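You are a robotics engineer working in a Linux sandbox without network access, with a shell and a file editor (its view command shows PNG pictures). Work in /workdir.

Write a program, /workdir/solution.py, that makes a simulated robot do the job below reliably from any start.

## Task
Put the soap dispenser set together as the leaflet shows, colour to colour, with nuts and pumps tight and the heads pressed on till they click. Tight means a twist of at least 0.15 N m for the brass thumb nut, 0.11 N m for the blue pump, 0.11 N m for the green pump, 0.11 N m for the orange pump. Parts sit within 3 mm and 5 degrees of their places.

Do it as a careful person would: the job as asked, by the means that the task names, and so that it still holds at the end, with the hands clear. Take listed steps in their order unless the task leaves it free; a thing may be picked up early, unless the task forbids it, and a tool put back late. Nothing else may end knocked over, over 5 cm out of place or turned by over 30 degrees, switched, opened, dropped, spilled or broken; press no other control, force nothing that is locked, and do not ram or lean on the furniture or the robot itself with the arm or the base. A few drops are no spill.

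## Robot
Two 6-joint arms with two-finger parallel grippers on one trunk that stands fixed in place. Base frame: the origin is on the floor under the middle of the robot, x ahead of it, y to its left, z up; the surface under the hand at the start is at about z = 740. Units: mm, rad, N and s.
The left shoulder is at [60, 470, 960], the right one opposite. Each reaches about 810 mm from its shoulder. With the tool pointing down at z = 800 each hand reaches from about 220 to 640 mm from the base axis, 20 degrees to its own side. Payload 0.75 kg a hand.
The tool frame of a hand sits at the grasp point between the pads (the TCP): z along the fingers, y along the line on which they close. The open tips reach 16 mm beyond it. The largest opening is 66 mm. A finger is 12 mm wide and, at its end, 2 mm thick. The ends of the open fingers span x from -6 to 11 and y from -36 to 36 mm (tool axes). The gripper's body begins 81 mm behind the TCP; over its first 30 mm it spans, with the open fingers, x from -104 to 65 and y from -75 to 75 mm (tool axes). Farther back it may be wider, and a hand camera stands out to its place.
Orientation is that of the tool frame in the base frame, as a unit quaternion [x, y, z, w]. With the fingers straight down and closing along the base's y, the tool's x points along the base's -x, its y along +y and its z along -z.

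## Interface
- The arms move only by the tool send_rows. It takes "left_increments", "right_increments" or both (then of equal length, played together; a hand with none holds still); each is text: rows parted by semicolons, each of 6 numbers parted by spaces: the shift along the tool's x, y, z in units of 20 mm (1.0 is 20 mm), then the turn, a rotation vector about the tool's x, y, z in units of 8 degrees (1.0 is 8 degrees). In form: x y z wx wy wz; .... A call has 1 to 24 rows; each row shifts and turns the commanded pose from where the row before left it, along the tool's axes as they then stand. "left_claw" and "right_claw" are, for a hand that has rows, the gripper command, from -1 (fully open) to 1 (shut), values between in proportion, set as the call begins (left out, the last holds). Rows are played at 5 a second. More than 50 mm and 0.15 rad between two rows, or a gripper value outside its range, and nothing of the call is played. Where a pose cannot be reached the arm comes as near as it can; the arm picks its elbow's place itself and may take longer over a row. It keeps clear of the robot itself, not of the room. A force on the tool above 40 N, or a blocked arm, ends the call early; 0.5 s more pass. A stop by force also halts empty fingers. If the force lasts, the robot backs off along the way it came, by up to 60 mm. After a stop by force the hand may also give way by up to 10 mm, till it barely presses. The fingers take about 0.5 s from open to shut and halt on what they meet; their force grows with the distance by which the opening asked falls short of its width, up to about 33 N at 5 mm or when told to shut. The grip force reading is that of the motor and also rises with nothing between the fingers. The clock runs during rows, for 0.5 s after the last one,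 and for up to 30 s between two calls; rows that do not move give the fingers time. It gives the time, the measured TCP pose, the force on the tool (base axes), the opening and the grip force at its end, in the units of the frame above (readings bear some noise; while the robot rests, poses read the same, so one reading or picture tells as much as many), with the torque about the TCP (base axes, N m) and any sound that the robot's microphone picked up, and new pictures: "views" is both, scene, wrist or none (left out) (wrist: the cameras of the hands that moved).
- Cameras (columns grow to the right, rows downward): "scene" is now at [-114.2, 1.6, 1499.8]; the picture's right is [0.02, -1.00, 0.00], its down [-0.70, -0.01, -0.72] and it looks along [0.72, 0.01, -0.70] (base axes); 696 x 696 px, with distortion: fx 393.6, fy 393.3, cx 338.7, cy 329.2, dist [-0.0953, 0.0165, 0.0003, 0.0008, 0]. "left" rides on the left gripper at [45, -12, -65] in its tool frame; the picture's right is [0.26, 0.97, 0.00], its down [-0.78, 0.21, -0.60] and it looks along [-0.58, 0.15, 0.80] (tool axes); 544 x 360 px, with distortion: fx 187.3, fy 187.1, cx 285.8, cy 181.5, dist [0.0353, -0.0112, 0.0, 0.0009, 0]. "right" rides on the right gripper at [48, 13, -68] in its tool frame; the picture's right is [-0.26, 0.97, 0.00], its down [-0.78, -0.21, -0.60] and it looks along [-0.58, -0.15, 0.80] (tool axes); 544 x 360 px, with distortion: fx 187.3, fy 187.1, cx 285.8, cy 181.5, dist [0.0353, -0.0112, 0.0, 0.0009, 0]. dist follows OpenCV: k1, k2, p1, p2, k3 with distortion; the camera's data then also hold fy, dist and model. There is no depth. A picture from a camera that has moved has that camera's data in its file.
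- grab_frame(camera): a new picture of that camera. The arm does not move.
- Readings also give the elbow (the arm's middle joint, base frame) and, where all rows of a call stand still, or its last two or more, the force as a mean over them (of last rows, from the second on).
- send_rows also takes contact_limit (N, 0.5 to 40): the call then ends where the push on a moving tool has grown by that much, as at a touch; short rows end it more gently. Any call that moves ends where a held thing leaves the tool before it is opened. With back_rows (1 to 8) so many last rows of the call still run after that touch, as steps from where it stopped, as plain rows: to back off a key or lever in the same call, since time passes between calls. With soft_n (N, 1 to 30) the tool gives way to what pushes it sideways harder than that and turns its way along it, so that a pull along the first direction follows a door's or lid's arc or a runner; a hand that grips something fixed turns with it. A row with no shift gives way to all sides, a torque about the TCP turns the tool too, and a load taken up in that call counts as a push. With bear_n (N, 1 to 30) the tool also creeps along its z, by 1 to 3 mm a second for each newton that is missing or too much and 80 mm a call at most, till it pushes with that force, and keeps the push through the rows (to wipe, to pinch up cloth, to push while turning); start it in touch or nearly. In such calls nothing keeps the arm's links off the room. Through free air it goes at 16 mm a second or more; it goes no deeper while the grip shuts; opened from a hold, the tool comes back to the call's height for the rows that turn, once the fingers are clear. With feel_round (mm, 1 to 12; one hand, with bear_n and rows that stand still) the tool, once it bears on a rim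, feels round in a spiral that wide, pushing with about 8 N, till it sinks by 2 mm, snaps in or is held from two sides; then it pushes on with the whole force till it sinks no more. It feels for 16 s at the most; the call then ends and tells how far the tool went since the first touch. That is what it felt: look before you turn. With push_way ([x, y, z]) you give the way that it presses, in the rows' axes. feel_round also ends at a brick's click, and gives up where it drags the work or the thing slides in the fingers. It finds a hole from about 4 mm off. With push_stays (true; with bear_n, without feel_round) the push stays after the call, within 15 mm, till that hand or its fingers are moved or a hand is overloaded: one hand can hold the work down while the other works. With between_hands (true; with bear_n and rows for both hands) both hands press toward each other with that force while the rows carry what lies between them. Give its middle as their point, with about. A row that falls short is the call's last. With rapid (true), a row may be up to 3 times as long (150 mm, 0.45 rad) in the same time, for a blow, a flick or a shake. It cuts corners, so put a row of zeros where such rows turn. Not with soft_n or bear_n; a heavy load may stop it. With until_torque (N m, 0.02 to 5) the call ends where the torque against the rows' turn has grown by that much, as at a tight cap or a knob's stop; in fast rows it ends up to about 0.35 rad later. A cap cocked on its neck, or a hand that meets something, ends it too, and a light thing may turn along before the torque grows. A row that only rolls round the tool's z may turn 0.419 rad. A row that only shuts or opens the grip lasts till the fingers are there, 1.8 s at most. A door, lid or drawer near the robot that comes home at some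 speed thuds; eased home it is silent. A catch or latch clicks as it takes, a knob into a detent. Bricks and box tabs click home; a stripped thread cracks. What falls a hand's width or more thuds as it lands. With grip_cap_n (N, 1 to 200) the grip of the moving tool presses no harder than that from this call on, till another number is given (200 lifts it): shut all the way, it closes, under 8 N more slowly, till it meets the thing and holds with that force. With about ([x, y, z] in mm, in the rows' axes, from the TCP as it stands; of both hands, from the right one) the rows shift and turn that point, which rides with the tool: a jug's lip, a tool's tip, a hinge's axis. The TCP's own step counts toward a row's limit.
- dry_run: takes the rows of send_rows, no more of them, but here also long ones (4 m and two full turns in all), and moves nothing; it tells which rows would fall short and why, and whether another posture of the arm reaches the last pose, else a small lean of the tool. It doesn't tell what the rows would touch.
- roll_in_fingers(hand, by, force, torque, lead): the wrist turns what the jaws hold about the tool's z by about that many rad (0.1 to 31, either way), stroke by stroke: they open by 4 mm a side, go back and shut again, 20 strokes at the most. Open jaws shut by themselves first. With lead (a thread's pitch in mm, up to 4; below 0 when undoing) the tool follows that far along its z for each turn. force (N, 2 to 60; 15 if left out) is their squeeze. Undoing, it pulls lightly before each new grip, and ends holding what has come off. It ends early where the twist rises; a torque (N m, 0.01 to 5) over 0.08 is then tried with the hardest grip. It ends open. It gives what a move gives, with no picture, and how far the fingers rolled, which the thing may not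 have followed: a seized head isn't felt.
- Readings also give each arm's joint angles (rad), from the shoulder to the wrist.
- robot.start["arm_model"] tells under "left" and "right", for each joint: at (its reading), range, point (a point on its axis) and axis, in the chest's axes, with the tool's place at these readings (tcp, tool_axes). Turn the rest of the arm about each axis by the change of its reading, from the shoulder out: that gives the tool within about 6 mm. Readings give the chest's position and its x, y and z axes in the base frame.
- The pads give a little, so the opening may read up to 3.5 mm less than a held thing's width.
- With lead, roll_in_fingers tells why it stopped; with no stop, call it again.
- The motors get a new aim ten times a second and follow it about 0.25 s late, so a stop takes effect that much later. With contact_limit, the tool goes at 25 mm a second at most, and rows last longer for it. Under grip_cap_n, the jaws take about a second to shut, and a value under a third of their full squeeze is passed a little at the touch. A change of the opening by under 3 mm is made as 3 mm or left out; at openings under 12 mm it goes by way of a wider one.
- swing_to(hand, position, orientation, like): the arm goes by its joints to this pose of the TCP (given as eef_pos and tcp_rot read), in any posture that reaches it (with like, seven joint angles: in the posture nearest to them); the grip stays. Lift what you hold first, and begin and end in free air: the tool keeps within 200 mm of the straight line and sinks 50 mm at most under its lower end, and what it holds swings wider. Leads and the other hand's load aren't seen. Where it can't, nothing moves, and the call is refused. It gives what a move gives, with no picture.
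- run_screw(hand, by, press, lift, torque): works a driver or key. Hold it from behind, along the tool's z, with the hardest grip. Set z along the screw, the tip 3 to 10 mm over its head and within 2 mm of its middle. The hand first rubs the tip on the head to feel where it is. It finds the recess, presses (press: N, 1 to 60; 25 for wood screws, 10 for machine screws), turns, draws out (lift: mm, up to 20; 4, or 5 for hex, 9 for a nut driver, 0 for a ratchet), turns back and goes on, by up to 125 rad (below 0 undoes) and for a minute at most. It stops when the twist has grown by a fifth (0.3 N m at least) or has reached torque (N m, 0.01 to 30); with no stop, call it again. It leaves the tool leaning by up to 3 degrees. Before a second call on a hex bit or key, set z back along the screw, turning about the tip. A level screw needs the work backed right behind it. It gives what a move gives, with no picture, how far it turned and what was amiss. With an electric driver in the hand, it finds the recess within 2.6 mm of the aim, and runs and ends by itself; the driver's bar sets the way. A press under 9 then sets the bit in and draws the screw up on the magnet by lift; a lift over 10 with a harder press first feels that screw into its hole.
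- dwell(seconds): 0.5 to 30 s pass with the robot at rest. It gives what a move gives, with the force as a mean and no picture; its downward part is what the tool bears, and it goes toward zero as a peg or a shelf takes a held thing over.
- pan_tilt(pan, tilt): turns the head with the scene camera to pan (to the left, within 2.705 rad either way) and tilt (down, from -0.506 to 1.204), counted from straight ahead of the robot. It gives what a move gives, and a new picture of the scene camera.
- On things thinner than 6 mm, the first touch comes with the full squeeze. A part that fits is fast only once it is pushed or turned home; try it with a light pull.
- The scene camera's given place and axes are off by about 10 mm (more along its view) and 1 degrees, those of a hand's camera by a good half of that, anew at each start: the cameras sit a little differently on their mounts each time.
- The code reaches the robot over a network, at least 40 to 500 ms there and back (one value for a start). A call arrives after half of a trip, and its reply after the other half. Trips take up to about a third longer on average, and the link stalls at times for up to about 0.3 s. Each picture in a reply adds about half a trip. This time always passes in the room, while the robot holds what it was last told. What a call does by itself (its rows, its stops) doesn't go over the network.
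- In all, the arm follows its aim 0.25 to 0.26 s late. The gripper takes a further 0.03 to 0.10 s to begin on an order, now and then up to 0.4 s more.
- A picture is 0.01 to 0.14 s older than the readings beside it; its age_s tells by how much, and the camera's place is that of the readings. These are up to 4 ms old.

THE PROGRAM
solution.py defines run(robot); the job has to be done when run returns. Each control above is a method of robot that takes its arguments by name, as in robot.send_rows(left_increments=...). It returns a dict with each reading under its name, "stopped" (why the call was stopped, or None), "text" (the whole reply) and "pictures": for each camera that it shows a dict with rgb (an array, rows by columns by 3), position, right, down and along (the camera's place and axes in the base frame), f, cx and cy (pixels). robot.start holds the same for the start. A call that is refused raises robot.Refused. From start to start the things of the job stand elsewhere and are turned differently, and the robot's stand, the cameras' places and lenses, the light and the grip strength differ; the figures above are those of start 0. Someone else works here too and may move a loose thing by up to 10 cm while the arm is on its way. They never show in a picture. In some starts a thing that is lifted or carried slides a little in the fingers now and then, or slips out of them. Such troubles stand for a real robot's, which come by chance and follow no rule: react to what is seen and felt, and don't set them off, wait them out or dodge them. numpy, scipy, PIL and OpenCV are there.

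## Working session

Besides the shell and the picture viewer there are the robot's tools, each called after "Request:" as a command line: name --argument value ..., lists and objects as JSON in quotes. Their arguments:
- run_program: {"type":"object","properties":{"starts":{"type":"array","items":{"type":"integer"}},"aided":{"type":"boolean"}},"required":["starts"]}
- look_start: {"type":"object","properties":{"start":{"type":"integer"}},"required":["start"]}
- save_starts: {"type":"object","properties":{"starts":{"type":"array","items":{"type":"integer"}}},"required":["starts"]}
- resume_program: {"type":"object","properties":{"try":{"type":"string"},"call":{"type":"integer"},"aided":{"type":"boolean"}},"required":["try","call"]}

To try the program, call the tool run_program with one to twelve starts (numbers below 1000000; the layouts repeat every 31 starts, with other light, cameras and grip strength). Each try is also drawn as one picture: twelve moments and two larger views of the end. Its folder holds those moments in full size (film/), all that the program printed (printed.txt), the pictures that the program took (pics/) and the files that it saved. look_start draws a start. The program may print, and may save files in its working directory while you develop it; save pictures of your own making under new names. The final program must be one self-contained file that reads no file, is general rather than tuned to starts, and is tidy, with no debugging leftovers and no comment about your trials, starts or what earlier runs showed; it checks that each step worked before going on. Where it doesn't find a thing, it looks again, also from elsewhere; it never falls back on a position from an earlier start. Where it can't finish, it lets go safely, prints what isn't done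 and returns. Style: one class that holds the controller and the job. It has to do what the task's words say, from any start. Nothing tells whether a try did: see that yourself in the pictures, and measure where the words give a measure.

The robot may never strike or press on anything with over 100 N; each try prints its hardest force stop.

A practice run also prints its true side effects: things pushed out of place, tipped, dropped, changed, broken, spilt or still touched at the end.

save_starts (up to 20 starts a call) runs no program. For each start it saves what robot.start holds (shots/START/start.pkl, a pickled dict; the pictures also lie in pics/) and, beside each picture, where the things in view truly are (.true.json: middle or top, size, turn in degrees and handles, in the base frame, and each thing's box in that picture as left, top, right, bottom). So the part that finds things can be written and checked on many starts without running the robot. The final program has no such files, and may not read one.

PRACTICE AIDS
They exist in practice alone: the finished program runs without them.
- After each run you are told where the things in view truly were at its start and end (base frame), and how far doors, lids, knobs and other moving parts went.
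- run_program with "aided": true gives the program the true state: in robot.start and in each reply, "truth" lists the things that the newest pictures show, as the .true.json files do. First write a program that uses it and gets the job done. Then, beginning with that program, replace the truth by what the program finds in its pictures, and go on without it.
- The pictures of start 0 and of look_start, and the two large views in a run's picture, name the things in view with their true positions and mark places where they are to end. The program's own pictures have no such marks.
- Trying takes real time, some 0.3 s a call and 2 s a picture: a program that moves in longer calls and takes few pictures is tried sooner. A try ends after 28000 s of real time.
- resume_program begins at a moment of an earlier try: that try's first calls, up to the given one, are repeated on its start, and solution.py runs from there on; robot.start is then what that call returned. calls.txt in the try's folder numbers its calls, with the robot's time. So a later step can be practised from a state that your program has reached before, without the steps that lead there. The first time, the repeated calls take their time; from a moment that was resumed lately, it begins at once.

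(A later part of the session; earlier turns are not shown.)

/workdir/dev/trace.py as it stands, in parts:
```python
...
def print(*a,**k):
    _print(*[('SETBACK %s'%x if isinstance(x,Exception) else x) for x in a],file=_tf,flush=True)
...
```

```bash
cd /workdir && cat src/h_job* src/z_run*; cat dev/trace.py; cat mk.py
```

```text
    # ---- the job

    def holder_of(self, name):
        return next((hand for hand, arm in self.arms.items() if arm.held == name), None)

    def best_pick(self, name, later=None):
        thing, things = self.things[name], self.obstacles(name)
        return first_free(self.ranked(pick_moves(thing.shape, thing.T, self.goals(name), things, later, self.area)),
                          thing.shape, things)

    def fetch(self, name, later=None):
        """Gets a part into a hand, unless it is in one."""
        for _ in range(5):
            if self.holder_of(name):
                return self.holder_of(name)
            move = self.best_pick(name, later)
            if move:
                self.pick_up(name, move)
            else:
                self.make_way(name)
        raise Setback(f"the {name} can't be got at")

    def make_way(self, name):
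        """Looks again at a part that the hands can't get at, or else moves the thing that keeps them from it."""
        if name not in self.searched:
            return self.search(name)
        thing = self.things[name]
        costs = {}
        for other in [other for other in ORDER + list(DRAGS) if other != name and other not in self.fitted]:
            room = clearance(part_balls(thing.shape), thing.T[None], [self.things[other]], floor=0, ample=140)[0]
            if room < 140:
                cost = min(pick_cost(thing.shape, thing.T, self.obstacles(name, other)), 50)
                costs[other] = cost + room / 30 + 10 * (other in self.searched)
        for other in sorted(costs, key=costs.get):
            if other in DRAGS:
                move = self.best_drag(other, self.freeing_goals(other, name))
                if move:
                    self.dragged.setdefault(other, self.things[other].T)
                    return self.drag(other, move)
            elif costs[other] < 60 and self.best_pick(other, self.obstacles(other)):
                return self.set_aside(other, self.obstacles(other))
        raise Setback(f"the {name} can't be got at")

    def freeing_goals(self, name, part):
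        """Where to drag a fixture so that a part can be taken, the best place first."""
        fixture, thing, goals = self.things[name], self.things[part], []
        for far in DRAGS[name].distances:
            for goal in drag_goals(fixture, far, DRAGS[name].turns, self.obstacles(name), self.area):
                motion = goal @ inverse(fixture.T)
                after = {key: Record(shape=other.shape, T=motion @ other.T) if key == name or rides_on(fixture, other) else other
                         for key, other in self.things.items()}
                cost = pick_cost(thing.shape, after.pop(part).T, list(after.values()))
                goals.append((cost + far / 50 + 2 * abs(heading(motion)), goal))
            if sum(cost < 9 for cost, _ in goals) > 2:
                break
        return [goal for cost, goal in sorted(goals, key=lambda entry: entry[0])[:25] if np.isfinite(cost)]

    def best_drag(self, name, goals):
        """The grasp that drags a fixture to the first of some goals that an arm can bring it to."""
        fixture, things = self.things[name], self.obstacles(name)
        for goal in goals:
            move = first_free(self.ranked(drag_moves(fixture, goal, things)), fixture.shape, things, False)
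            if move:
                move.goal = goal
                return move
        return None

    def drag(self, name, move):
        """Drags a fixture over the table, with what lies on it."""
        hand, fixture = move.hand, self.things[name]
        riders = [key for key in ORDER if key not in self.fitted and rides_on(fixture, self.things[key])]
        self.take(name, move)
        start, hold = fixture.T, inverse(fixture.T) @ self.target(hand)
        goal = pose(rot_z(heading(move.goal @ inverse(start))) @ start[:3, :3], np.r_[move.goal[:2, 3], start[2, 3]])
        self.lost.update([name] + riders)
        self.follow(hand, [T @ hold for T in straight(start, goal, 6)])
        behind = apply(self.target(hand), PAD) - apply(self.tool(hand), PAD)
        self.slide(hand, shifted(self.target(hand), behind * [1, 1, 0]), 4)
        self.let_go(hand)
        for key in riders:
            self.things[key].T = fixture.T @ inverse(start) @ self.things[key].T
        self.withdraw(hand)
        for key in [name] + riders:
            self.search(key)
        self.homes[name] = fixture.T

    def put_back(self, name):
        """Drags a fixture that was in the way back to where it stood, if need be in stages."""
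        fixture, home = self.things[name], self.dragged[name]
        for _ in range(5):
            off, turn = (home - fixture.T)[:3, 3] * [1, 1, 0], wrap(heading(home) - heading(fixture.T), np.pi)
            if np.linalg.norm(off) < DRAGS[name].leeway and abs(turn) < np.radians(18):
                return
            goals = [nudged(fixture.T, np.r_[along * off + way, 0, 0, about * turn])
                     for along, about in ((1, 1), (1, 0.75), (0.5, 0.5), (0, 0.6), (1, 0))
                     for way in [0, *ring(10, 10, 0, sides=8), *ring(22, 22, 0, sides=8)]]
            move = self.best_drag(name, (goal for goal in goals if sweeps_clear(fixture, goal, self.obstacles(name))))
            if move is None:
                break
            self.drag(name, move)
        raise Setback(f"the {name} can't be put back")

    def set_aside(self, name, later):
        hand = self.fetch(name, later)
        move = self.stopover(hand, later)
        self.lay_down(hand, move)
        if move is None:
            raise Setback(f"there is no place for the {name}")

    def by_its_turn(self, name):
        """The things around a part when its turn comes, with the stand having crept toward it."""
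        off = apply(inverse(self.things["stand"].T), self.things[name].T[:3, 3])
        creep = self.things["stand"].T[:3, :3] @ unit(np.r_[off[0], off[1] - np.clip(off[1], -160, 160), 0]) * CREEP
        places = {key: min(self.goals(key), key=lambda goal: goal[0])[1] for key in ORDER[:ORDER.index(name)]}
        places["stand"] = self.things["stand"].T
        return [Record(shape=other.shape, T=shifted(places[key], creep)) if key in places else other
                for key, other in self.things.items() if key != name]

    def keep_in_reach(self, name):
        """Frees a part, and moves it if it could not be got at any more when its turn comes."""
        thing = self.things[name]
        for _ in range(2):
            if not self.holder_of(name) and np.isinf(pick_cost(thing.shape, thing.T, self.obstacles(name))):
                self.make_way(name)
        if self.holder_of(name) or (pick_cost(thing.shape, thing.T, self.by_its_turn(name))
                                    > min(max(pick_cost(thing.shape, thing.T, self.obstacles(name)) + 3, 8), 99)):
            self.set_aside(name, self.by_its_turn(name))

    def fit(self, name):
        """Seats a part, by way of the table where the first grip won't do, and makes it fast."""
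        for _ in range(5):
            if name in self.fitted:
                break
            hand = self.fetch(name)
            direct = self.fitting(hand)
            detour = None if direct and direct.cost < DETOUR + 5 else self.stopover(hand)
            if direct and (detour is None or direct.cost < detour.cost):
                self.seat(name, direct)
            else:
                self.lay_down(hand, detour)
                self.failed += [] if detour else [self.trying]
        if name not in self.fitted:
            raise Setback(f"the {name} can't be brought to its place")
        kind = SHAPES[name].kind
        if kind in THREADS and name not in self.fast:
            self.tighten(name)
        if kind == "head" and name not in self.fast:
            self.press_on(name)
        if kind == "head":
            self.face_front(name)
        self.done.append(name)

    def free_hands(self):
        """Notes what isn't held any more, lets go of what is fixed, and draws the hands back from it."""
        for hand, arm in self.arms.items():
            if np.abs(arm.goal - PARKED).max() < 0.1 and not arm.held:
                continue
            self.play(hand, [self.joints(hand)] * 3, push=NO_PUSH)
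            if arm.held:
                self.place(arm.held, self.tool(hand) @ arm.grip)
                if self.is_empty(hand):
                    self.lost.add(arm.held)
                    arm.held = None
                elif arm.held in self.fitted or arm.held not in ORDER:
                    self.let_go(hand)
            if not arm.held and self.gap(hand) < 32:
                self.set_gap(hand, self.gap(hand) + SLACK)
            self.swing(hand, self.joints(hand))
            if clearance(self.balls(hand), self.target(hand)[None], self.obstacles())[0] < 15:
                self.withdraw(hand)

    def recover(self):
        """After a setback: gets the hands clear and looks for what has got away."""
        self.free_hands()
        for name in sorted(self.lost, key=list(SHAPES).index):
            self.search(name)

    def attempt(self, step, *arguments):
        """Runs a step, and after a setback again."""
        self.failed, self.searched = [], set()
        for count in range(8):
            self.trying = None
            try:
                if count:
                    self.recover()
                return step(*arguments)
            except (Setback, ValueError, self.robot.Refused) as setback:
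                print(setback)
                reason = str(setback)
                self.failed += [self.trying] if self.trying else []
        raise Setback(reason)

    def assemble(self):
        self.attempt(self.survey)
        for name in ORDER[4:]:
            self.attempt(self.keep_in_reach, name)
        for name in ORDER:
            self.attempt(self.fit, name)

    def rest_arms(self):
        """Puts down what a hand still holds, and parks both."""
        for hand, arm in self.arms.items():
            if arm.held:
                self.lay_down(hand, self.stopover(hand))
            self.park(hand)

    def work(self):
        """Does the job; where it can't, it leaves all in a safe state and says what is left."""
        left = []
        try:
            self.assemble()
        except Setback as setback:
            left.append(f"{setback}; not fitted: " + ", ".join(name for name in ORDER if name not in self.done))
            self.lost.clear()
            with suppress(Setback):
                self.free_hands()
        for step in [(self.rest_arms,)] + [(self.put_back, name) for name in self.dragged] + [(self.rest_arms,)]:
            try:
                self.attempt(*step)
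            except Setback as setback:
                left.append(str(setback))
        print("Not done: " + "; ".join(left) if left else "The set is put together.")


def run(robot):
    Assembler(robot).work()

import sys, pickle, time, traceback, base64, zlib
np.set_printoptions(suppress=True,linewidth=200,precision=1)
_print=print; _tf=open('trace.txt','w')
def print(*a,**k):
    _print(*[('SETBACK %s'%x if isinstance(x,Exception) else x) for x in a],file=_tf,flush=True)
STATE=globals().get('STATE'); STOP=globals().get('STOP'); TRIES=globals().get('TRIES',1); SHOTS=globals().get('SHOTS',())
SHN={id(v):k for k,v in {**SHAPES,'leaflet':LEAFLET,'rest':REST}.items()}
SHI={**SHAPES,'leaflet':LEAFLET,'rest':REST}
LOG=[]; CTX=['']; FITS=[]
def tname(n):
    c,k=(n.split()+[''])[:2]
    return {'bottle':c+' dispenser bottle','nut':'brass thumb nut','head':c+' pump head'}.get(k,{'stand':'dispenser stand','rest':'bar rest'}.get(n,n))
def wrapfit(f,tag):
    def g(views,shape,*a,**k):
        fit=f(views,shape,*a,**k)
        if CTX[0]: FITS.append((tag,fit.share,fit.swell))
        if CTX[0] and ('all' in SHOTS or shape.kind in SHOTS or (fit.share<.4 and CTX[0]!='near')):
            v=views if tag=='grip' else views[-1]; c=Record(**vars(v)); c.layers={}; c.match=None; c.rgb=v.rgb.clip(0,255).round().astype('uint8')
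            LOG.append(dict(tag=tag,ctx=CTX[0],view=c,shape=SHN.get(id(shape),'stand'),T=fit.T,share=fit.share,args=[x for x in a if isinstance(x,np.ndarray)],time=CTX[1]))
        return fit
    return g
fit_grip=wrapfit(fit_grip,'grip'); _fit_part=fit_part
class Stop(Exception): pass
class Dev(Assembler):
    def __init__(s,robot):
        super().__init__(robot); s.truth=[]; s.t0=time.time(); s.depth=0; s.calls=0
        if STATE:
            d=pickle.loads(zlib.decompress(base64.b64decode(STATE)))
            for t in d['things'].values(): t.shape=SHI[t.shape]
            vars(s).update(d)
            for t in s.things.values(): t.T[:3,:3]=Rotation.from_matrix(t.T[:3,:3]).as_matrix()
    def p(s,*a): print('%4.0f'%s.reading['time'],' '*s.depth+str(a[0]),*a[1:],flush=True)
    def note(s,r):
        if r.get('truth'): s.truth=r['truth']
        if 'time' in r:
            ex=[l for l in r['text'].split('\n') if ('leant' in l or 'heard' in l or 'touch' in l)]
            if ex: print('     !',*ex)
        return super().note(r)
    def true(s,name,near=None):
        c=[t for t in s.truth if t['name']==tname(name)]
        if not c: return None
        near=s.things[name].T[:3,3] if near is None else near
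        return min(c,key=lambda t:np.linalg.norm(np.array(t['centre'])-near))
    def err(s,name):
        t=s.true(name)
        if t is None: return '?'
        th=s.things[name]; sh=STAND if th.shape.kind=='stand' else th.shape
        return '%s l%.0f/%s'%(apply(th.T,(sh.low+sh.high)/2)-t['centre'],lean(th.T),t['tilt'])
    def rel(s,name):
        t,st=s.true(name),s.true('stand')
        if t is None or st is None: return '?'
        R=rot_z(np.radians(st['yaw']+90)); return '%s yaw %s tilt %s stand %s %s'%(R.T@(np.array(t['centre'])-st['centre'])+[0,-SEATS[name][0],63],t['yaw']-st['yaw'],t['tilt'],st['centre'][:2],st['yaw'])
    def checkpoint(s,tag):
        d={k:v for k,v in vars(s).items() if k not in('robot','reading','truth','t0','depth','calls')}
        d['things']={k:Record(**{**vars(t),'shape':SHN[id(t.shape)]}) for k,t in s.things.items()}
        pickle.dump(d,open('state_%07.1f_%s.pkl'%(s.reading['time'],tag.replace(' ','_')),'wb'))
    def measure_grip(s,hand,view):
        CTX[:]=['grip',s.reading['time']]; a=s.arms[hand]; g=a.grip; n=a.held; FITS.append(('',0,0))
        try: super().measure_grip(hand,view)
        finally:
            CTX[0]=''; d=to_vector(pose(None,-PAD)@a.grip@inverse(g)@pose(None,PAD))
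            s.p('grip %.2f/%.1f gap %.1f'%(*FITS[-1][1:],s.gap(hand)),'d',d[:3],np.degrees(d[3:]).round(),'err',s.err(n))
    def refit(s,name,views,*a,**k):
        global fit_part
        CTX[:]=['near' if name!=getattr(s,'subject','') and name!='stand' else 'refit',s.reading['time']]; fit_part=wrapfit(_fit_part,'part'); T=s.things[name].T
        try: ok=super().refit(name,views,*a,**k)
        finally: CTX[0]=''; fit_part=_fit_part
        if not getattr(s,'quiet',0) or not ok.seen: s.p('refit',name,'%.2f/%.1f'%FITS[-1][1:],'d',s.things[name].T[:3,3]-T[:3,3],'err',s.err(name))
        return ok
    def peck(s,hand,goal,*a):
        super().peck(hand,goal,*a); n=s.arms[hand].held
        s.p('peck',(s.tool(hand)@s.arms[hand].grip)[:3,3]-s.seat_of(n)[:3,3])
    def off_seat(s,hand):
        r=super().off_seat(hand)
        if sys._getframe(1).f_code.co_name=='lower_tube': s.p('tube',r,'aim',((s.target(hand)-s.seated(hand))@s.arms[hand].grip)[:3,3],'F',np.array(s.reading[hand+'_wrist_force']))
        return r
    def swing_round(s,hand,axis,angle,*a,**o):
        r=super().swing_round(hand,axis,angle,*a,**o)
        if 'until_torque' in o and (s.reading['stopped'] or o['until_torque']>SNUG) or not s.quiet or 0: s.p('turn %.0f/%.0f %s gap %.1f/%.0f'%(np.degrees(r),np.degrees(angle),o.get('until_torque',''),s.gap(hand),s.reading[hand+'_finger_force']),s.rel(s.subject),(s.true(s.subject.split()[0]+' bottle') or {}).get('yaw',''))
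        return r
    def attempt(s,step,*a):
        tag=step.__name__+' '+(a[0] if a and isinstance(a[0],str) else '')
        if s.things and not (s.fitted and 'keep' in tag) and not (a and a[0] in s.done): s.checkpoint(tag)
        if STOP and STOP in tag and 'keep' not in tag: raise Stop
        if TRIES==1: return step(*a)
        return super().attempt(step,*a)
    def search(s,name):
        try: super().search(name)
        except Setback as e:
            s.nf=getattr(s,'nf',0)+('to be found' in str(e))
            if s.nf>1: print(e); raise Stop
            raise
        s.p('found',name,s.err(name))
    def recover(s):
        s.checkpoint('recover'); super().recover()
    def survey(s):
        if not s.homes: super().survey()
    def keep_in_reach(s,name):
        if not s.fitted: super().keep_in_reach(name)
    def fit(s,name):
        if name not in s.done: super().fit(name); s.p('DONE',name,s.rel(name),'bottle',(s.true(name.split()[0]+' bottle') or {}).get('yaw',''),'real %.0f'%(time.time()-s.t0))
def mv(m): return '%s c%.0f w%d tilt%.0f e%.2f%s'%(m.hand,m.cost,m.width,180-lean(forward(m.hand,m.q)),m.q[2],' turn%.0f'%np.degrees(m.angle) if hasattr(m,'angle') else '')
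def traced(name):
    f=getattr(Dev,name)
    def g(s,*a,**k):
        s.p(name.upper(),*[x if isinstance(x,(str,int)) else mv(x) for x in a if isinstance(x,(str,int)) or hasattr(x,'cost')]); s.depth+=1
        if a and isinstance(a[0],str) and a[0] in s.things: s.subject=a[0]
        q=getattr(s,'quiet',0); s.quiet=name=='tighten'
        try: return f(s,*a,**k)
        finally: s.depth-=1; s.quiet=q
    g.__name__=name; setattr(Dev,name,g)
for n in ('peek','reach_for','seat','lower_tube','lay_down','tighten','press_on','face_front','search','make_way','recover','leave','press','drag','put_back'):
    if hasattr(Dev,n): traced(n)
def run(robot):
    x=Dev(robot)
    try: x.work()
    except Stop: pass
    except Exception: print(''.join(traceback.format_exc().splitlines(True)[-9:]))
    finally:
        _print(len(x.done),'done; real %.0f'%(time.time()-x.t0)); x.checkpoint('end'); pickle.dump(LOG[-150:],open('log.pkl','wb'))
#!/usr/bin/env python3
"""mk.py [KEY=val ...] [from=RUN:tagpart] : builds the traced solution.py;  mk.py final : the plain one"""
import sys,glob,base64,zlib,re
src=''.join(open(f).read() for f in sorted(glob.glob('/workdir/src/[a-y]_*.py')))
if sys.argv[1:]==['final']: open('/workdir/solution.py','w').write(src+open('/workdir/src/z_run.py').read()); sys.exit()
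head='\n'; tail=''
for a in sys.argv[1:]:
    k,v=a.split('=',1)
    if k=='from':
        run,tag=v.split(':'); d=glob.glob('/workdir/runs/'+run+'*')[0]; f=sorted(glob.glob(d+'/state_*'+tag+'*.pkl'))[0]; t=float(f.split('state_')[1].split('_')[0])
        calls=[l.split() for l in open(d+'/calls.txt')]; n=[c[0] for c in calls if c[0].isdigit() and abs(float(c[1])-t)<.11]
        print('resume',d.split('/')[-1],'call',n,f.split('/')[-1]); head+='STATE=%r\n'%base64.b64encode(zlib.compress(open(f,'rb').read()))
    elif k=='with': tail+=open(v).read()
    else: head+='%s=%s\n'%(k,v)
open('/workdir/solution.py','w').write(src+head+open('/workdir/dev/trace.py').read()+tail)
```

```bash
cd /workdir && cp -r src bak/src_ctx11; cut -c1-190 runs/061_start104/trace.txt | sed -n 1,140p; ls runs/061_start104/
```

```text
 220 REACH_FOR orange bottle left c6 w22 tilt59 e1.51
 257  refit orange bottle 0.79/0.3 d [ 0.9 -4.3  0.2] err [-0.7 -3.5  0.4] l1/0
 259  refit orange bottle 0.83/0.1 d [0.6 1.7 0.9] err [-0.1 -1.5  1.3] l0/0
 259  refit left nut 0.47/-0.0 d [0. 0. 0.] err [-1.3 -0.3  0.5] l0/0
 264 grip 0.61/0.8 gap 20.3 d [-0.4  0.3  0.2] [ 0. -1.  1.] err [-0.8 -2.8  1.7] l0/0
 267 grip 0.74/0.5 gap 20.3 d [ 9.2 -0.   5.3] [ 1. -2.  2.] err [-0.5 -4.8  1.4] l3/0
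 267 SEAT orange bottle left c6 w22 tilt57 e0.60
 280  grip 0.74/0.3 gap 20.3 d [ 0.1  0.1 -0.2] [ 0.  0. -0.] err [ 3.7 -1.8 -1.9] l1/3
 280  refit stand 0.13/-0.4 d [0. 0. 0.] err [ 1.2  1.  -0.3] l0/0
 280  PEEK left stand
 284   grip 0.79/0.3 gap 20.3 d [-0.1  0.1  0.3] [ 0. -0. -0.] err [ 3.9 -2.9 -1.5] l0/3
 286  refit stand 0.60/-0.2 d [-1.2 -0.9 -0.3] err [-0.   0.1 -0.5] l0/0
 289  grip 0.71/0.3 gap 20.3 d [ 0.1  0.  -0.1] [-0. -0. -0.] err [ 4.3 -2.1 -2.4] l0/3
 289  refit stand 0.62/-0.1 d [0.2 1.1 0.1] err [ 0.1  1.1 -0.4] l0/0
 294  peck [ 4.2 -2.3 18.6]
 299  peck [ 4.6 -1.9 18.5]
 304  peck [ 6.  -3.9 18.2]
 309  peck [ 8.  -1.2 17.8]
 312  grip 0.73/0.1 gap 20.3 d [-0.7 -0.  -0.8] [ 0.  7. -1.] err [ 4.1 -2.  -1.9] l7/10
 312  refit stand 0.66/-0.1 d [0.1 0.8 0.4] err [ 0.3  2.  -0. ] l0/0
 317  peck [ 4.8 -3.3 21.7]
 322  peck [ 6.  -4.9 21.1]
 327  peck [ 5.2  0.3 21.3]
 333  peck [ 5.9 -4.2 21.4]
 335  grip 0.76/-0.1 gap 20.3 d [ 1.7 -0.2  0.7] [4. 5. 1.] err [ 5.3 -2.6 -0.9] l6/11
SETBACK the orange bottle has slipped in the fingers
 338 RECOVER
 341  SEARCH stand
 372   found stand [ 1.1  0.7 -0.2] l0/0
 372 SEAT orange bottle left c6 w22 tilt68 e0.77
 382  grip 0.78/-0.1 gap 20.3 d [ 0.2 -0.  -0.1] [-0. -0. -0.] err [ 5.2 -2.3 -1.6] l0/5
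 382  refit stand 0.06/-0.0 d [0. 0. 0.] err [ 1.1  0.7 -0.2] l0/0
 382  PEEK left stand
 385   grip 0.83/-0.1 gap 20.3 d [ 0.1 -0.  -0.2] [0. 0. 0.] err [ 4.9 -1.7 -1.4] l0/5
 387  refit stand 0.36/-0.5 d [0. 0. 0.] err [ 1.1  0.7 -0.2] l0/0
 391  grip 0.78/-0.1 gap 20.3 d [-0.1  0.   0.3] [0. 0. 0.] err [ 4.8 -2.  -1.1] l0/5
 391  refit stand 0.64/-0.6 d [-1.8  2.1  0.1] err [-0.7  2.8 -0.2] l0/0
 396  peck [ 3.  -1.9 19.3]
 401  peck [ 3.5 -1.7 19.4]
 406  peck [ 4.9 -3.3 19. ]
 412  peck [ 3.9 -1.1 19.2]
 414  grip 0.72/-0.1 gap 20.3 d [-0.1 -0.3 -1.7] [0. 1. 0.] err [ 5.9 -2.3 -1.4] l1/9
 414  refit stand 0.65/-0.4 d [ 0.5 -0.   0.1] err [-0.2  2.8 -0. ] l0/0
 419  peck [ 2.  -2.5 19.7]
 424  peck [ 4.7 -4.3 19.2]
 429  peck [ 2.3  1.1 19.4]
 434  peck [ 1.9 -4.  20. ]
 436  grip 0.73/0.2 gap 20.3 d [-1.2  0.3  2.9] [3. 5. 0.] err [ 6.7 -2.1 -1.2] l5/11
 436  refit stand 0.64/-0.7 d [-0.1  2.1  0.8] err [-0.2  5.   0.7] l0/0
 442  peck [ 6.3 -0.  19.1]
 447  peck [ 1.  -1.2 19.6]
 452  peck [ 6.1 -5.4 18.7]
 457  peck [ 4.6  0.8 19. ]
 460  grip 0.80/0.5 gap 20.3 d [-1.   0.3  1.7] [1. 6. 1.] err [ 6.5 -1.5 -1.1] l6/9
SETBACK the orange bottle has slipped in the fingers
 462 RECOVER
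 464  SEARCH stand
 491   found stand [ 1.2  1.  -0.2] l0/0
 491 SEAT orange bottle left c8 w22 tilt80 e0.82
 501  grip 0.79/0.6 gap 20.3 d [ 0.  -0.1  0.2] [0. 0. 0.] err [ 6.5 -1.1 -0.5] l0/4
 501  refit stand 0.03/0.1 d [0. 0. 0.] err [ 1.2  1.  -0.2] l0/0
 501  PEEK left stand
 504   grip 0.80/0.6 gap 20.3 d [ 0.1  0.  -0.2] [-0. -0. -0.] err [ 5.7 -1.8 -0.5] l0/4
 507  refit stand 0.03/0.1 d [0. 0. 0.] err [ 1.2  1.  -0.2] l0/0
SETBACK the left arm stopped: stopped in row 1 (left hand): the held thing left the tool; the commanded pose is now the measured one
 509 RECOVER
 518  SEARCH stand
 562   found stand [ 1.2  0.5 -0.1] l0/0
 562  SEARCH orange bottle
 587   refit stand 0.80/0.0 d [-0.4  0.5 -0.3] err [ 0.8  1.1 -0.4] l0/0
 587   refit orange bottle 0.05/-0.2 d [0. 0. 0.] err [-110.4  -19.5   47.2] l0/91
 587   refit orange bottle 0.03/-0.2 d [0. 0. 0.] err [-110.2  -19.6  100.2] l0/91
 676   refit stand 0.76/0.0 d [ 0.1 -0.   0.2] err [ 0.9  1.  -0.1] l0/0
 676   refit orange bottle 0.00/0.0 d [0. 0. 0.] err [-110.9  -18.9   47. ] l0/91
 676   refit orange bottle 0.00/0.0 d [0. 0. 0.] err [-110.2  -19.6  100.2] l0/91
 792   refit stand 0.76/0.0 d [ 0.  0. -0.] err ?
 792   refit orange bottle 0.00/0.0 d [0. 0. 0.] err [-110.8  -19.    47.2] l0/91
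 792   refit orange bottle 0.00/0.0 d [0. 0. 0.] err [-110.2  -19.6  100.2] l0/91
SETBACK the orange bottle is not to be found
 792 RECOVER
 814  SEARCH orange bottle
 836   refit stand 0.79/0.1 d [-0.   0.1 -0.5] err [ 0.9  1.1 -0.7] l0/0
 836   refit orange bottle 0.02/-0.3 d [0. 0. 0.] err [-110.8  -19.    47.2] l0/91
 836   refit orange bottle 0.05/1.1 d [0. 0. 0.] err [-110.2  -19.6  100.2] l0/91
 836   found orange bottle [18.6 56.2  0.2] l90/91
 836 MAKE_WAY orange bottle
 836  REACH_FOR green bottle right c6 w22 tilt51 e1.00
 858   refit green bottle 0.90/-0.5 d [ 1.9  3.9 -0.8] err [ 0.5 -0.1  1.1] l1/0
 860   refit green bottle 0.94/-0.2 d [ 1.4  1.7 -1.4] err [ 2.   1.4 -0.3] l1/0
 860   refit orange bottle 0.29/0.1 d [0. 0. 0.] err [18.6 56.2  0.2] l90/91
 860   refit orange pump 0.00/0.0 d [0. 0. 0.] err [-27.9   4.5   0.6] l89/88
 866  grip 0.86/0.5 gap 20.8 d [-0.4 -0.1  1.8] [ 2. -0.  2.] err [ 3.6  2.8 -1.1] l2/0
 871  grip 0.75/0.6 gap 20.8 d [-0.2 -0.1  0.5] [0. 0. 0.] err [ 4.5  3.2 -1.2] l2/1
 871  LAY_DOWN right right c6 w22 tilt50 e1.19
 878   grip 0.73/0.6 gap 20.8 d [-0.1 -0.2  0.2] [-0. -0.  0.] err [ 2.4 -2.4 -0.5] l0/2
 887   SEARCH green bottle
 904    found green bottle [1.1 0.7 1.5] l0/0
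 904 MAKE_WAY orange bottle
SETBACK the orange bottle can't be got at
 904 RECOVER
 916 MAKE_WAY orange bottle
SETBACK the orange bottle can't be got at
 916 RECOVER
 927 MAKE_WAY orange bottle
SETBACK the orange bottle can't be got at
 927 RECOVER
 938 MAKE_WAY orange bottle
SETBACK the orange bottle can't be got at
Not done: the orange bottle can't be got at; not fitted: orange bottle, green bottle, blue bottle, neck bar, left nut, right nut, blue pump, green pump, orange pump, blue head, green head, o
calls.txt
film
film.png
log.pkl
pics
printed.txt
solution.py
state_00219.6_fit_orange_bottle.pkl
state_00219.6_keep_in_reach_blue_head.pkl
state_00219.6_keep_in_reach_blue_pump.pkl
state_00219.6_keep_in_reach_green_head.pkl
state_00219.6_keep_in_reach_green_pump.pkl
state_00219.6_keep_in_reach_left_nut.pkl
state_00219.6_keep_in_reach_orange_head.pkl
state_00219.6_keep_in_reach_orange_pump.pkl
state_00219.6_keep_in_reach_right_nut.pkl
state_00338.4_recover.pkl
state_00461.6_recover.pkl
state_00508.8_recover.pkl
state_00791.8_recover.pkl
state_00904.1_recover.pkl
state_00915.5_recover.pkl
state_00927.1_recover.pkl
state_00950.1_rest_arms_.pkl
state_00952.3_end.pkl
state_00952.3_rest_arms_.pkl
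trace.txt
```

```bash
cd /workdir && cat dev/p.py dev/v.py dev/top.py; grep -n "" runs/061_start104/calls.txt | awk '$2>560 && $2<840' | grep -i wrist | head -60 | cut -c1-100
```

```text
import cv2,numpy as np,glob,sys
run,a,b=sys.argv[1],int(sys.argv[2]),int(sys.argv[3]); num=lambda f:int(f.split('/')[-1].split('_')[0])
fs=[f for f in sorted(glob.glob('/workdir/runs/%s*/pics/*.png'%run),key=num) if a<=num(f)<=b and 'scene' not in f][:6]
ims=[cv2.putText(cv2.imread(f),f.split('/')[-1],(5,20),0,.6,(0,255,255),2) for f in fs]; ims+=[0*ims[0]]*(len(ims)%2)
cv2.imwrite('/workdir/v/m.png',np.vstack([np.hstack(ims[i:i+2]) for i in range(0,len(ims),2)]))
exec(open('/workdir/dev/off.py').read())
SHI={**SHAPES,'leaflet':LEAFLET,'rest':REST}
def state(run,tag='end'):
    d=pickle.load(open(sorted(glob.glob('/workdir/runs/'+run+'*/state_*'+tag+'*.pkl'))[-1],'rb'))
    for t in d['things'].values(): t.shape=SHI[t.shape]
    return Record(**d)
def logs(run):
    Lg=load(run); thaw([e['view'] for e in Lg]); return Lg
def pic(e,scale=1.0,crop=False):
    v=e['view']; tag='%.0f %s %s %.2f'%(e['time'],e['tag'],e['shape'],e['share'])
    return draw(v,SHI[e['shape']],e['T'],size=crop,pad=30,tag=tag) if crop else overlay(v,[(SHI[e['shape']],e['T'])],scale,tag)
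if __name__=='__main__' and len(sys.argv)>2 and sys.argv[0].endswith('v.py'):
    # v.py RUN 'python filter on e' [crop px] [max]
    Lg=[e for e in logs(sys.argv[1]) if eval(sys.argv[2],dict(e=e,t=e['time'],**e))]; crop=int(sys.argv[3]) if len(sys.argv)>3 else 0
    Lg=Lg[-int(sys.argv[4]) if len(sys.argv)>4 else -6:]; grid([pic(e,1.0,crop) for e in Lg],min(len(Lg),1200//crop if crop else 2))
def topview(th,scale=0.55,tag='',marks=()):
    W,H=int(1400*scale),int(680*scale); im=np.full((H,W,3),235,'uint8')
    P=lambda p:np.c_[(700-p[:,1])*scale,(840-p[:,0])*scale]
    col={'blue':(220,90,20),'green':(30,160,30),'orange':(0,110,255),'brass':(0,170,200),'wood':(110,160,200),'plain':(150,150,150),'dark':(60,60,60),'white':(255,255,255),None:(90,90,90)}
    ps=[(apply(t.T,p.corners),p.colour) for t in th.values() for p in t.shape.pieces]
    for c,k in sorted(ps,key=lambda e:e[0][:,2].max()):
        h=cv2.convexHull((P(c)*16).astype(np.int32))
        if c[:,2].min()>835 and np.ptp(c[:,:2],axis=0).max()>150: cv2.polylines(im,[h],True,(0,0,0),1,cv2.LINE_AA,4)
        else: cv2.fillConvexPoly(im,h,col[k],cv2.LINE_AA,4); cv2.polylines(im,[h],True,(90,90,90),1,cv2.LINE_AA,4) if k=='white' else 0
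    for n in marks: cv2.circle(im,tuple(P(apply(th[n].T,th[n].shape.middle)[None])[0].astype(int).tolist()),int(30*scale),(255,0,255),1,cv2.LINE_AA)
    cv2.putText(im,tag,(W-40,45),0,.6,(0,0,255),2); cv2.rectangle(im,(0,0),(W-1,H-1),(0,0,0)); return im
```

View /workdir/runs/061_start104/film.png

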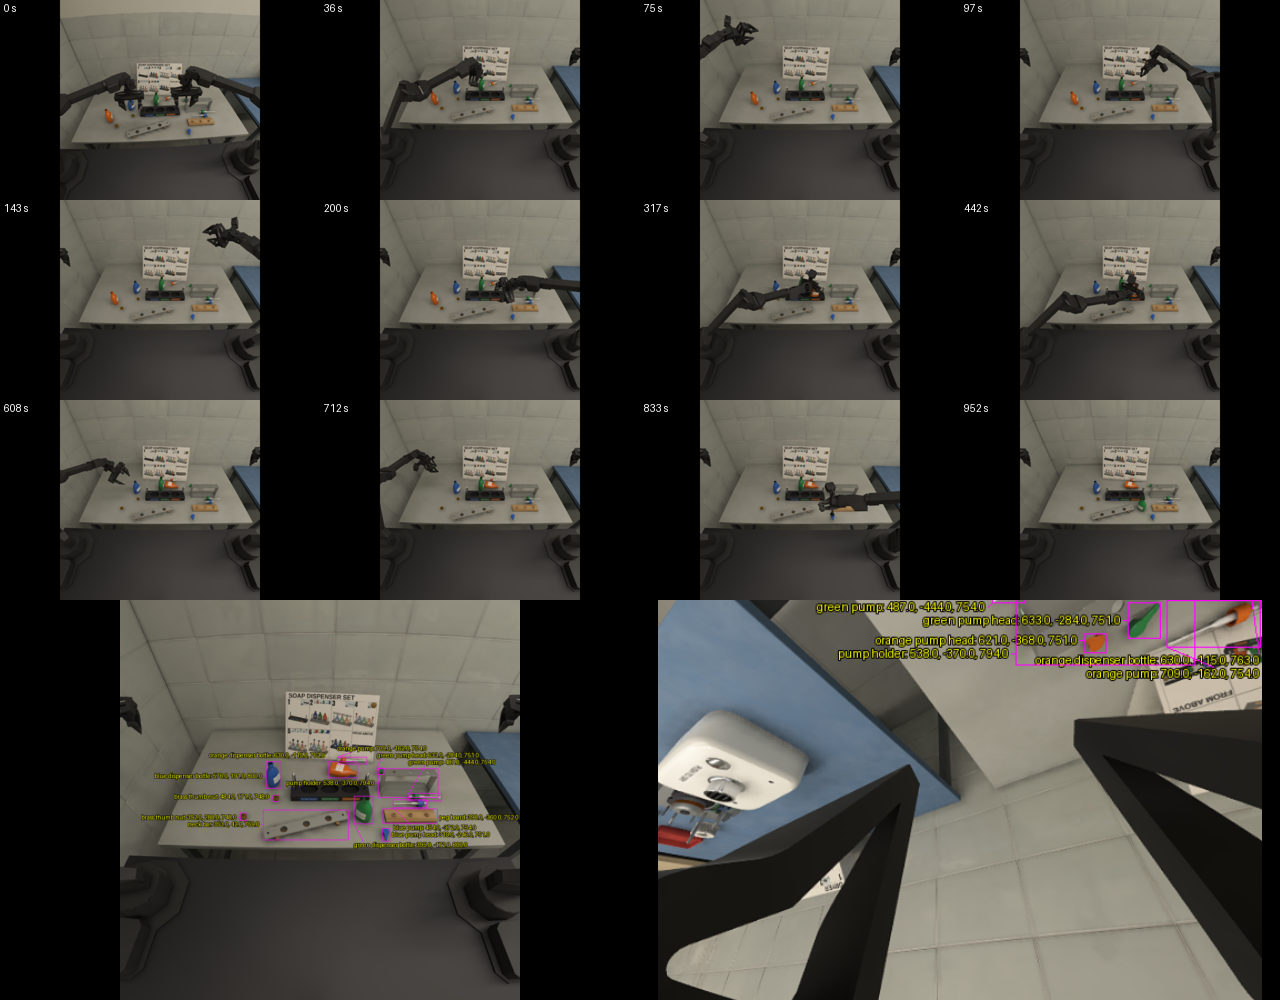

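```bash
cd /workdir && python - <<'E'
import glob,re
for f in sorted(glob.glob('runs/0[56]*/trace.txt')):
    L=open(f).read().split('\n')
    for i,l in enumerate(L):
        if 'LAY_DOWN' in l:
            g=[x for x in L[i:i+4] if ' grip ' in x]; fo=[x for x in L[i:i+14] if 'found' in x]
            if fo and ('head' in fo[0] or 'nut' in fo[0]): print(f[5:18],l.split('LAY_DOWN')[1][:40],'|',g[0].split()[-1] if g else '','->',fo[0].split('found')[1])
E
```

```text
051_start32/t  right c8 w26 tilt30 e1.39 | l28/30 ->  green head [ 1.9 -0.3  2.2] l29/29
051_start33/t  left c8 w26 tilt40 e1.49 | l27/30 ->  orange head [-0.4  0.5 -1.2] l29/29
051_start37/t  right c6 w26 tilt2 e2.18 | l28/28 ->  blue head [ 5.4  2.9 -0.3] l29/29
051_start38/t  right c7 w26 tilt40 e1.09 | l29/31 ->  blue head [-6.6 -1.1  1.6] l29/29
051_start6/tr  right c6 w26 tilt27 e1.78 | l29/28 ->  orange head [ 4.9  6.1 -0.5] l29/29
051_start9/tr  right c7 w26 tilt18 e1.98 | l29/28 ->  orange head [ 1.6 -0.8  0. ] l29/29
052_start62/t  right c6 w26 tilt2 e1.77 | l29/29 ->  blue head [-1.7 -1.   1.1] l29/29
052_start65/t  left c9 w24 tilt32 e1.75 | l0/2 ->  right nut [ 4.9 -0.3  2.1] l0/0
052_start65/t  right c6 w26 tilt27 e1.59 | l29/27 ->  blue head [ 5.1 -1.   0. ] l29/29
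052_start65/t  right c8 w26 tilt28 e1.61 | l29/28 ->  green head [ 5.2 -0.9  1.2] l29/29
052_start66/t  left c7 w26 tilt16 e1.09 | l28/29 ->  orange head [ 2.5 -0.8  0.2] l29/29
052_start70/t  left c8 w24 tilt32 e1.38 | l0/2 ->  right nut [4.2 8.3 1.2] l0/0
054_start68/t  right c6 w26 tilt2 e1.92 | l29/31 ->  blue head [1.5 4.6 0.1] l29/29
054_start71/t  right c6 w26 tilt36 e1.06 | l29/30 ->  blue head [ 0.9 -1.5  0.6] l29/29
054_start73/t  left c8 w24 tilt7 e1.54 | l0/2 ->  right nut [ 1.6  1.  -0.1] l0/0
054_start74/t  right c6 w26 tilt28 e1.09 | l28/29 ->  blue head [-4.2 -3.7 -0.4] l90/90
054_start75/t  left c8 w24 tilt22 e1.37 | l0/2 ->  right nut [ 2.7 -4.1  0.3] l0/0
054_start75/t  right c7 w26 tilt31 e1.12 | l29/31 ->  blue head [ 1.  -3.2 -0.2] l29/29
054_start75/t  right c7 w26 tilt28 e1.09 | l29/29 ->  green head [ 0.8 -2.8  0.1] l29/29
054_start76/t  right c6 w26 tilt51 e1.06 | l29/30 ->  blue head [2.5 2.1 1. ] l29/29
055_start78/t  right right c8 w24 tilt41 e1.02 | l0/1 ->  right nut [ 3.  -7.8 -0.2] l0/0
055_start79/t  right right c8 w26 tilt32 e1.75 | l0/1 ->  orange head [-0.1 -0.4  1.5] l0/0
055_start81/t  left left c9 w24 tilt10 e1.92 | l0/2 ->  right nut [ 3.9 -3.4  0.3] l0/0
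055_start82/t  left left c9 w24 tilt16 e1.01 | l0/1 ->  right nut [ 2.6  2.7 -0.7] l0/0
055_start83/t  right right c6 w26 tilt10 e1.03 | l2/0 ->  blue head [-0.7  2.4  0.9] l0/0
055_start83/t  right right c18 w48 tilt39 e1.63 | l90/89 ->  green head [-0.8  1.3  1.2] l90/90
055_start84/t  right right c6 w26 tilt1 e1.73 | l0/1 ->  blue head [ 4.5 -3.   1.1] l0/0
057_start116/  right right c16 w16 tilt40 e1.59 | l90/91 ->  green head [ 4.4 -0.2 -0.7] l90/90
057_start116/  right right c6 w48 tilt40 e1.84 | l0/2 ->  orange head [ 4.5 -0.5  0.5] l0/0
057_start88/t  right right c7 w26 tilt1 e1.39 | l0/4 ->  blue head [2.8 4.  1.6] l0/0
057_start89/t  right right c7 w26 tilt17 e0.98 | l29/29 ->  blue head [-5.1 -3.7  1.3] l29/29
057_start91/t  right right c7 w26 tilt52 e1.06 | l0/2 ->  orange head [ 1.1 -0.4 -0.1] l29/29
057_start92/t  left left c7 w24 tilt0 e1.98 | l0/0 ->  right nut [ 5.4 -1.5 -0. ] l0/0
057_start92/t  right right c15 w16 tilt40 e1.04 | l90/91 ->  blue head [ 5.  -2.2  0.5] l90/72
057_start92/t  left left c15 w16 tilt23 e1.75 | l90/91 ->  blue head [ 5.9 -2.2  1. ] l90/90
061_start105/  right right c6 w26 tilt29 e1.13 | l29/30 ->  blue head [-4.6 -5.9  0.7] l90/72
061_start105/  right right c6 w26 tilt24 e0.98 | l29/155 ->  green head [-4.6 -4.6 -0.6] l180/180
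061_start105/  left | l178/175 ->  green head [-5.1 -4.7 -0.1] l180/180
061_start105/  left left c16 w16 tilt40 e1.76 | l90/90 ->  green head [-3.8 -4.2  0.3] l90/90
061_start117/  right right c6 w26 tilt29 e1.05 | l29/30 ->  green head [ 5.2 -5.9  1.8] l90/72
061_start118/  right right c7 w26 tilt42 e1.11 | l0/1 ->  blue head [ 4.7 -2.3  0.4] l29/29
061_start122/  right right c6 w26 tilt52 e1.07 | l0/2 ->  orange head [-0.2 -0.3  0.3] l29/29
061_start123/  left left c8 w24 tilt1 e1.99 | l0/1 ->  right nut [ 4.3 -1.5  0.2] l0/0
061_start123/  right right c7 w26 tilt5 e2.13 | l0/4 ->  orange head [ 0.7 -2.5  0.6] l0/0
```

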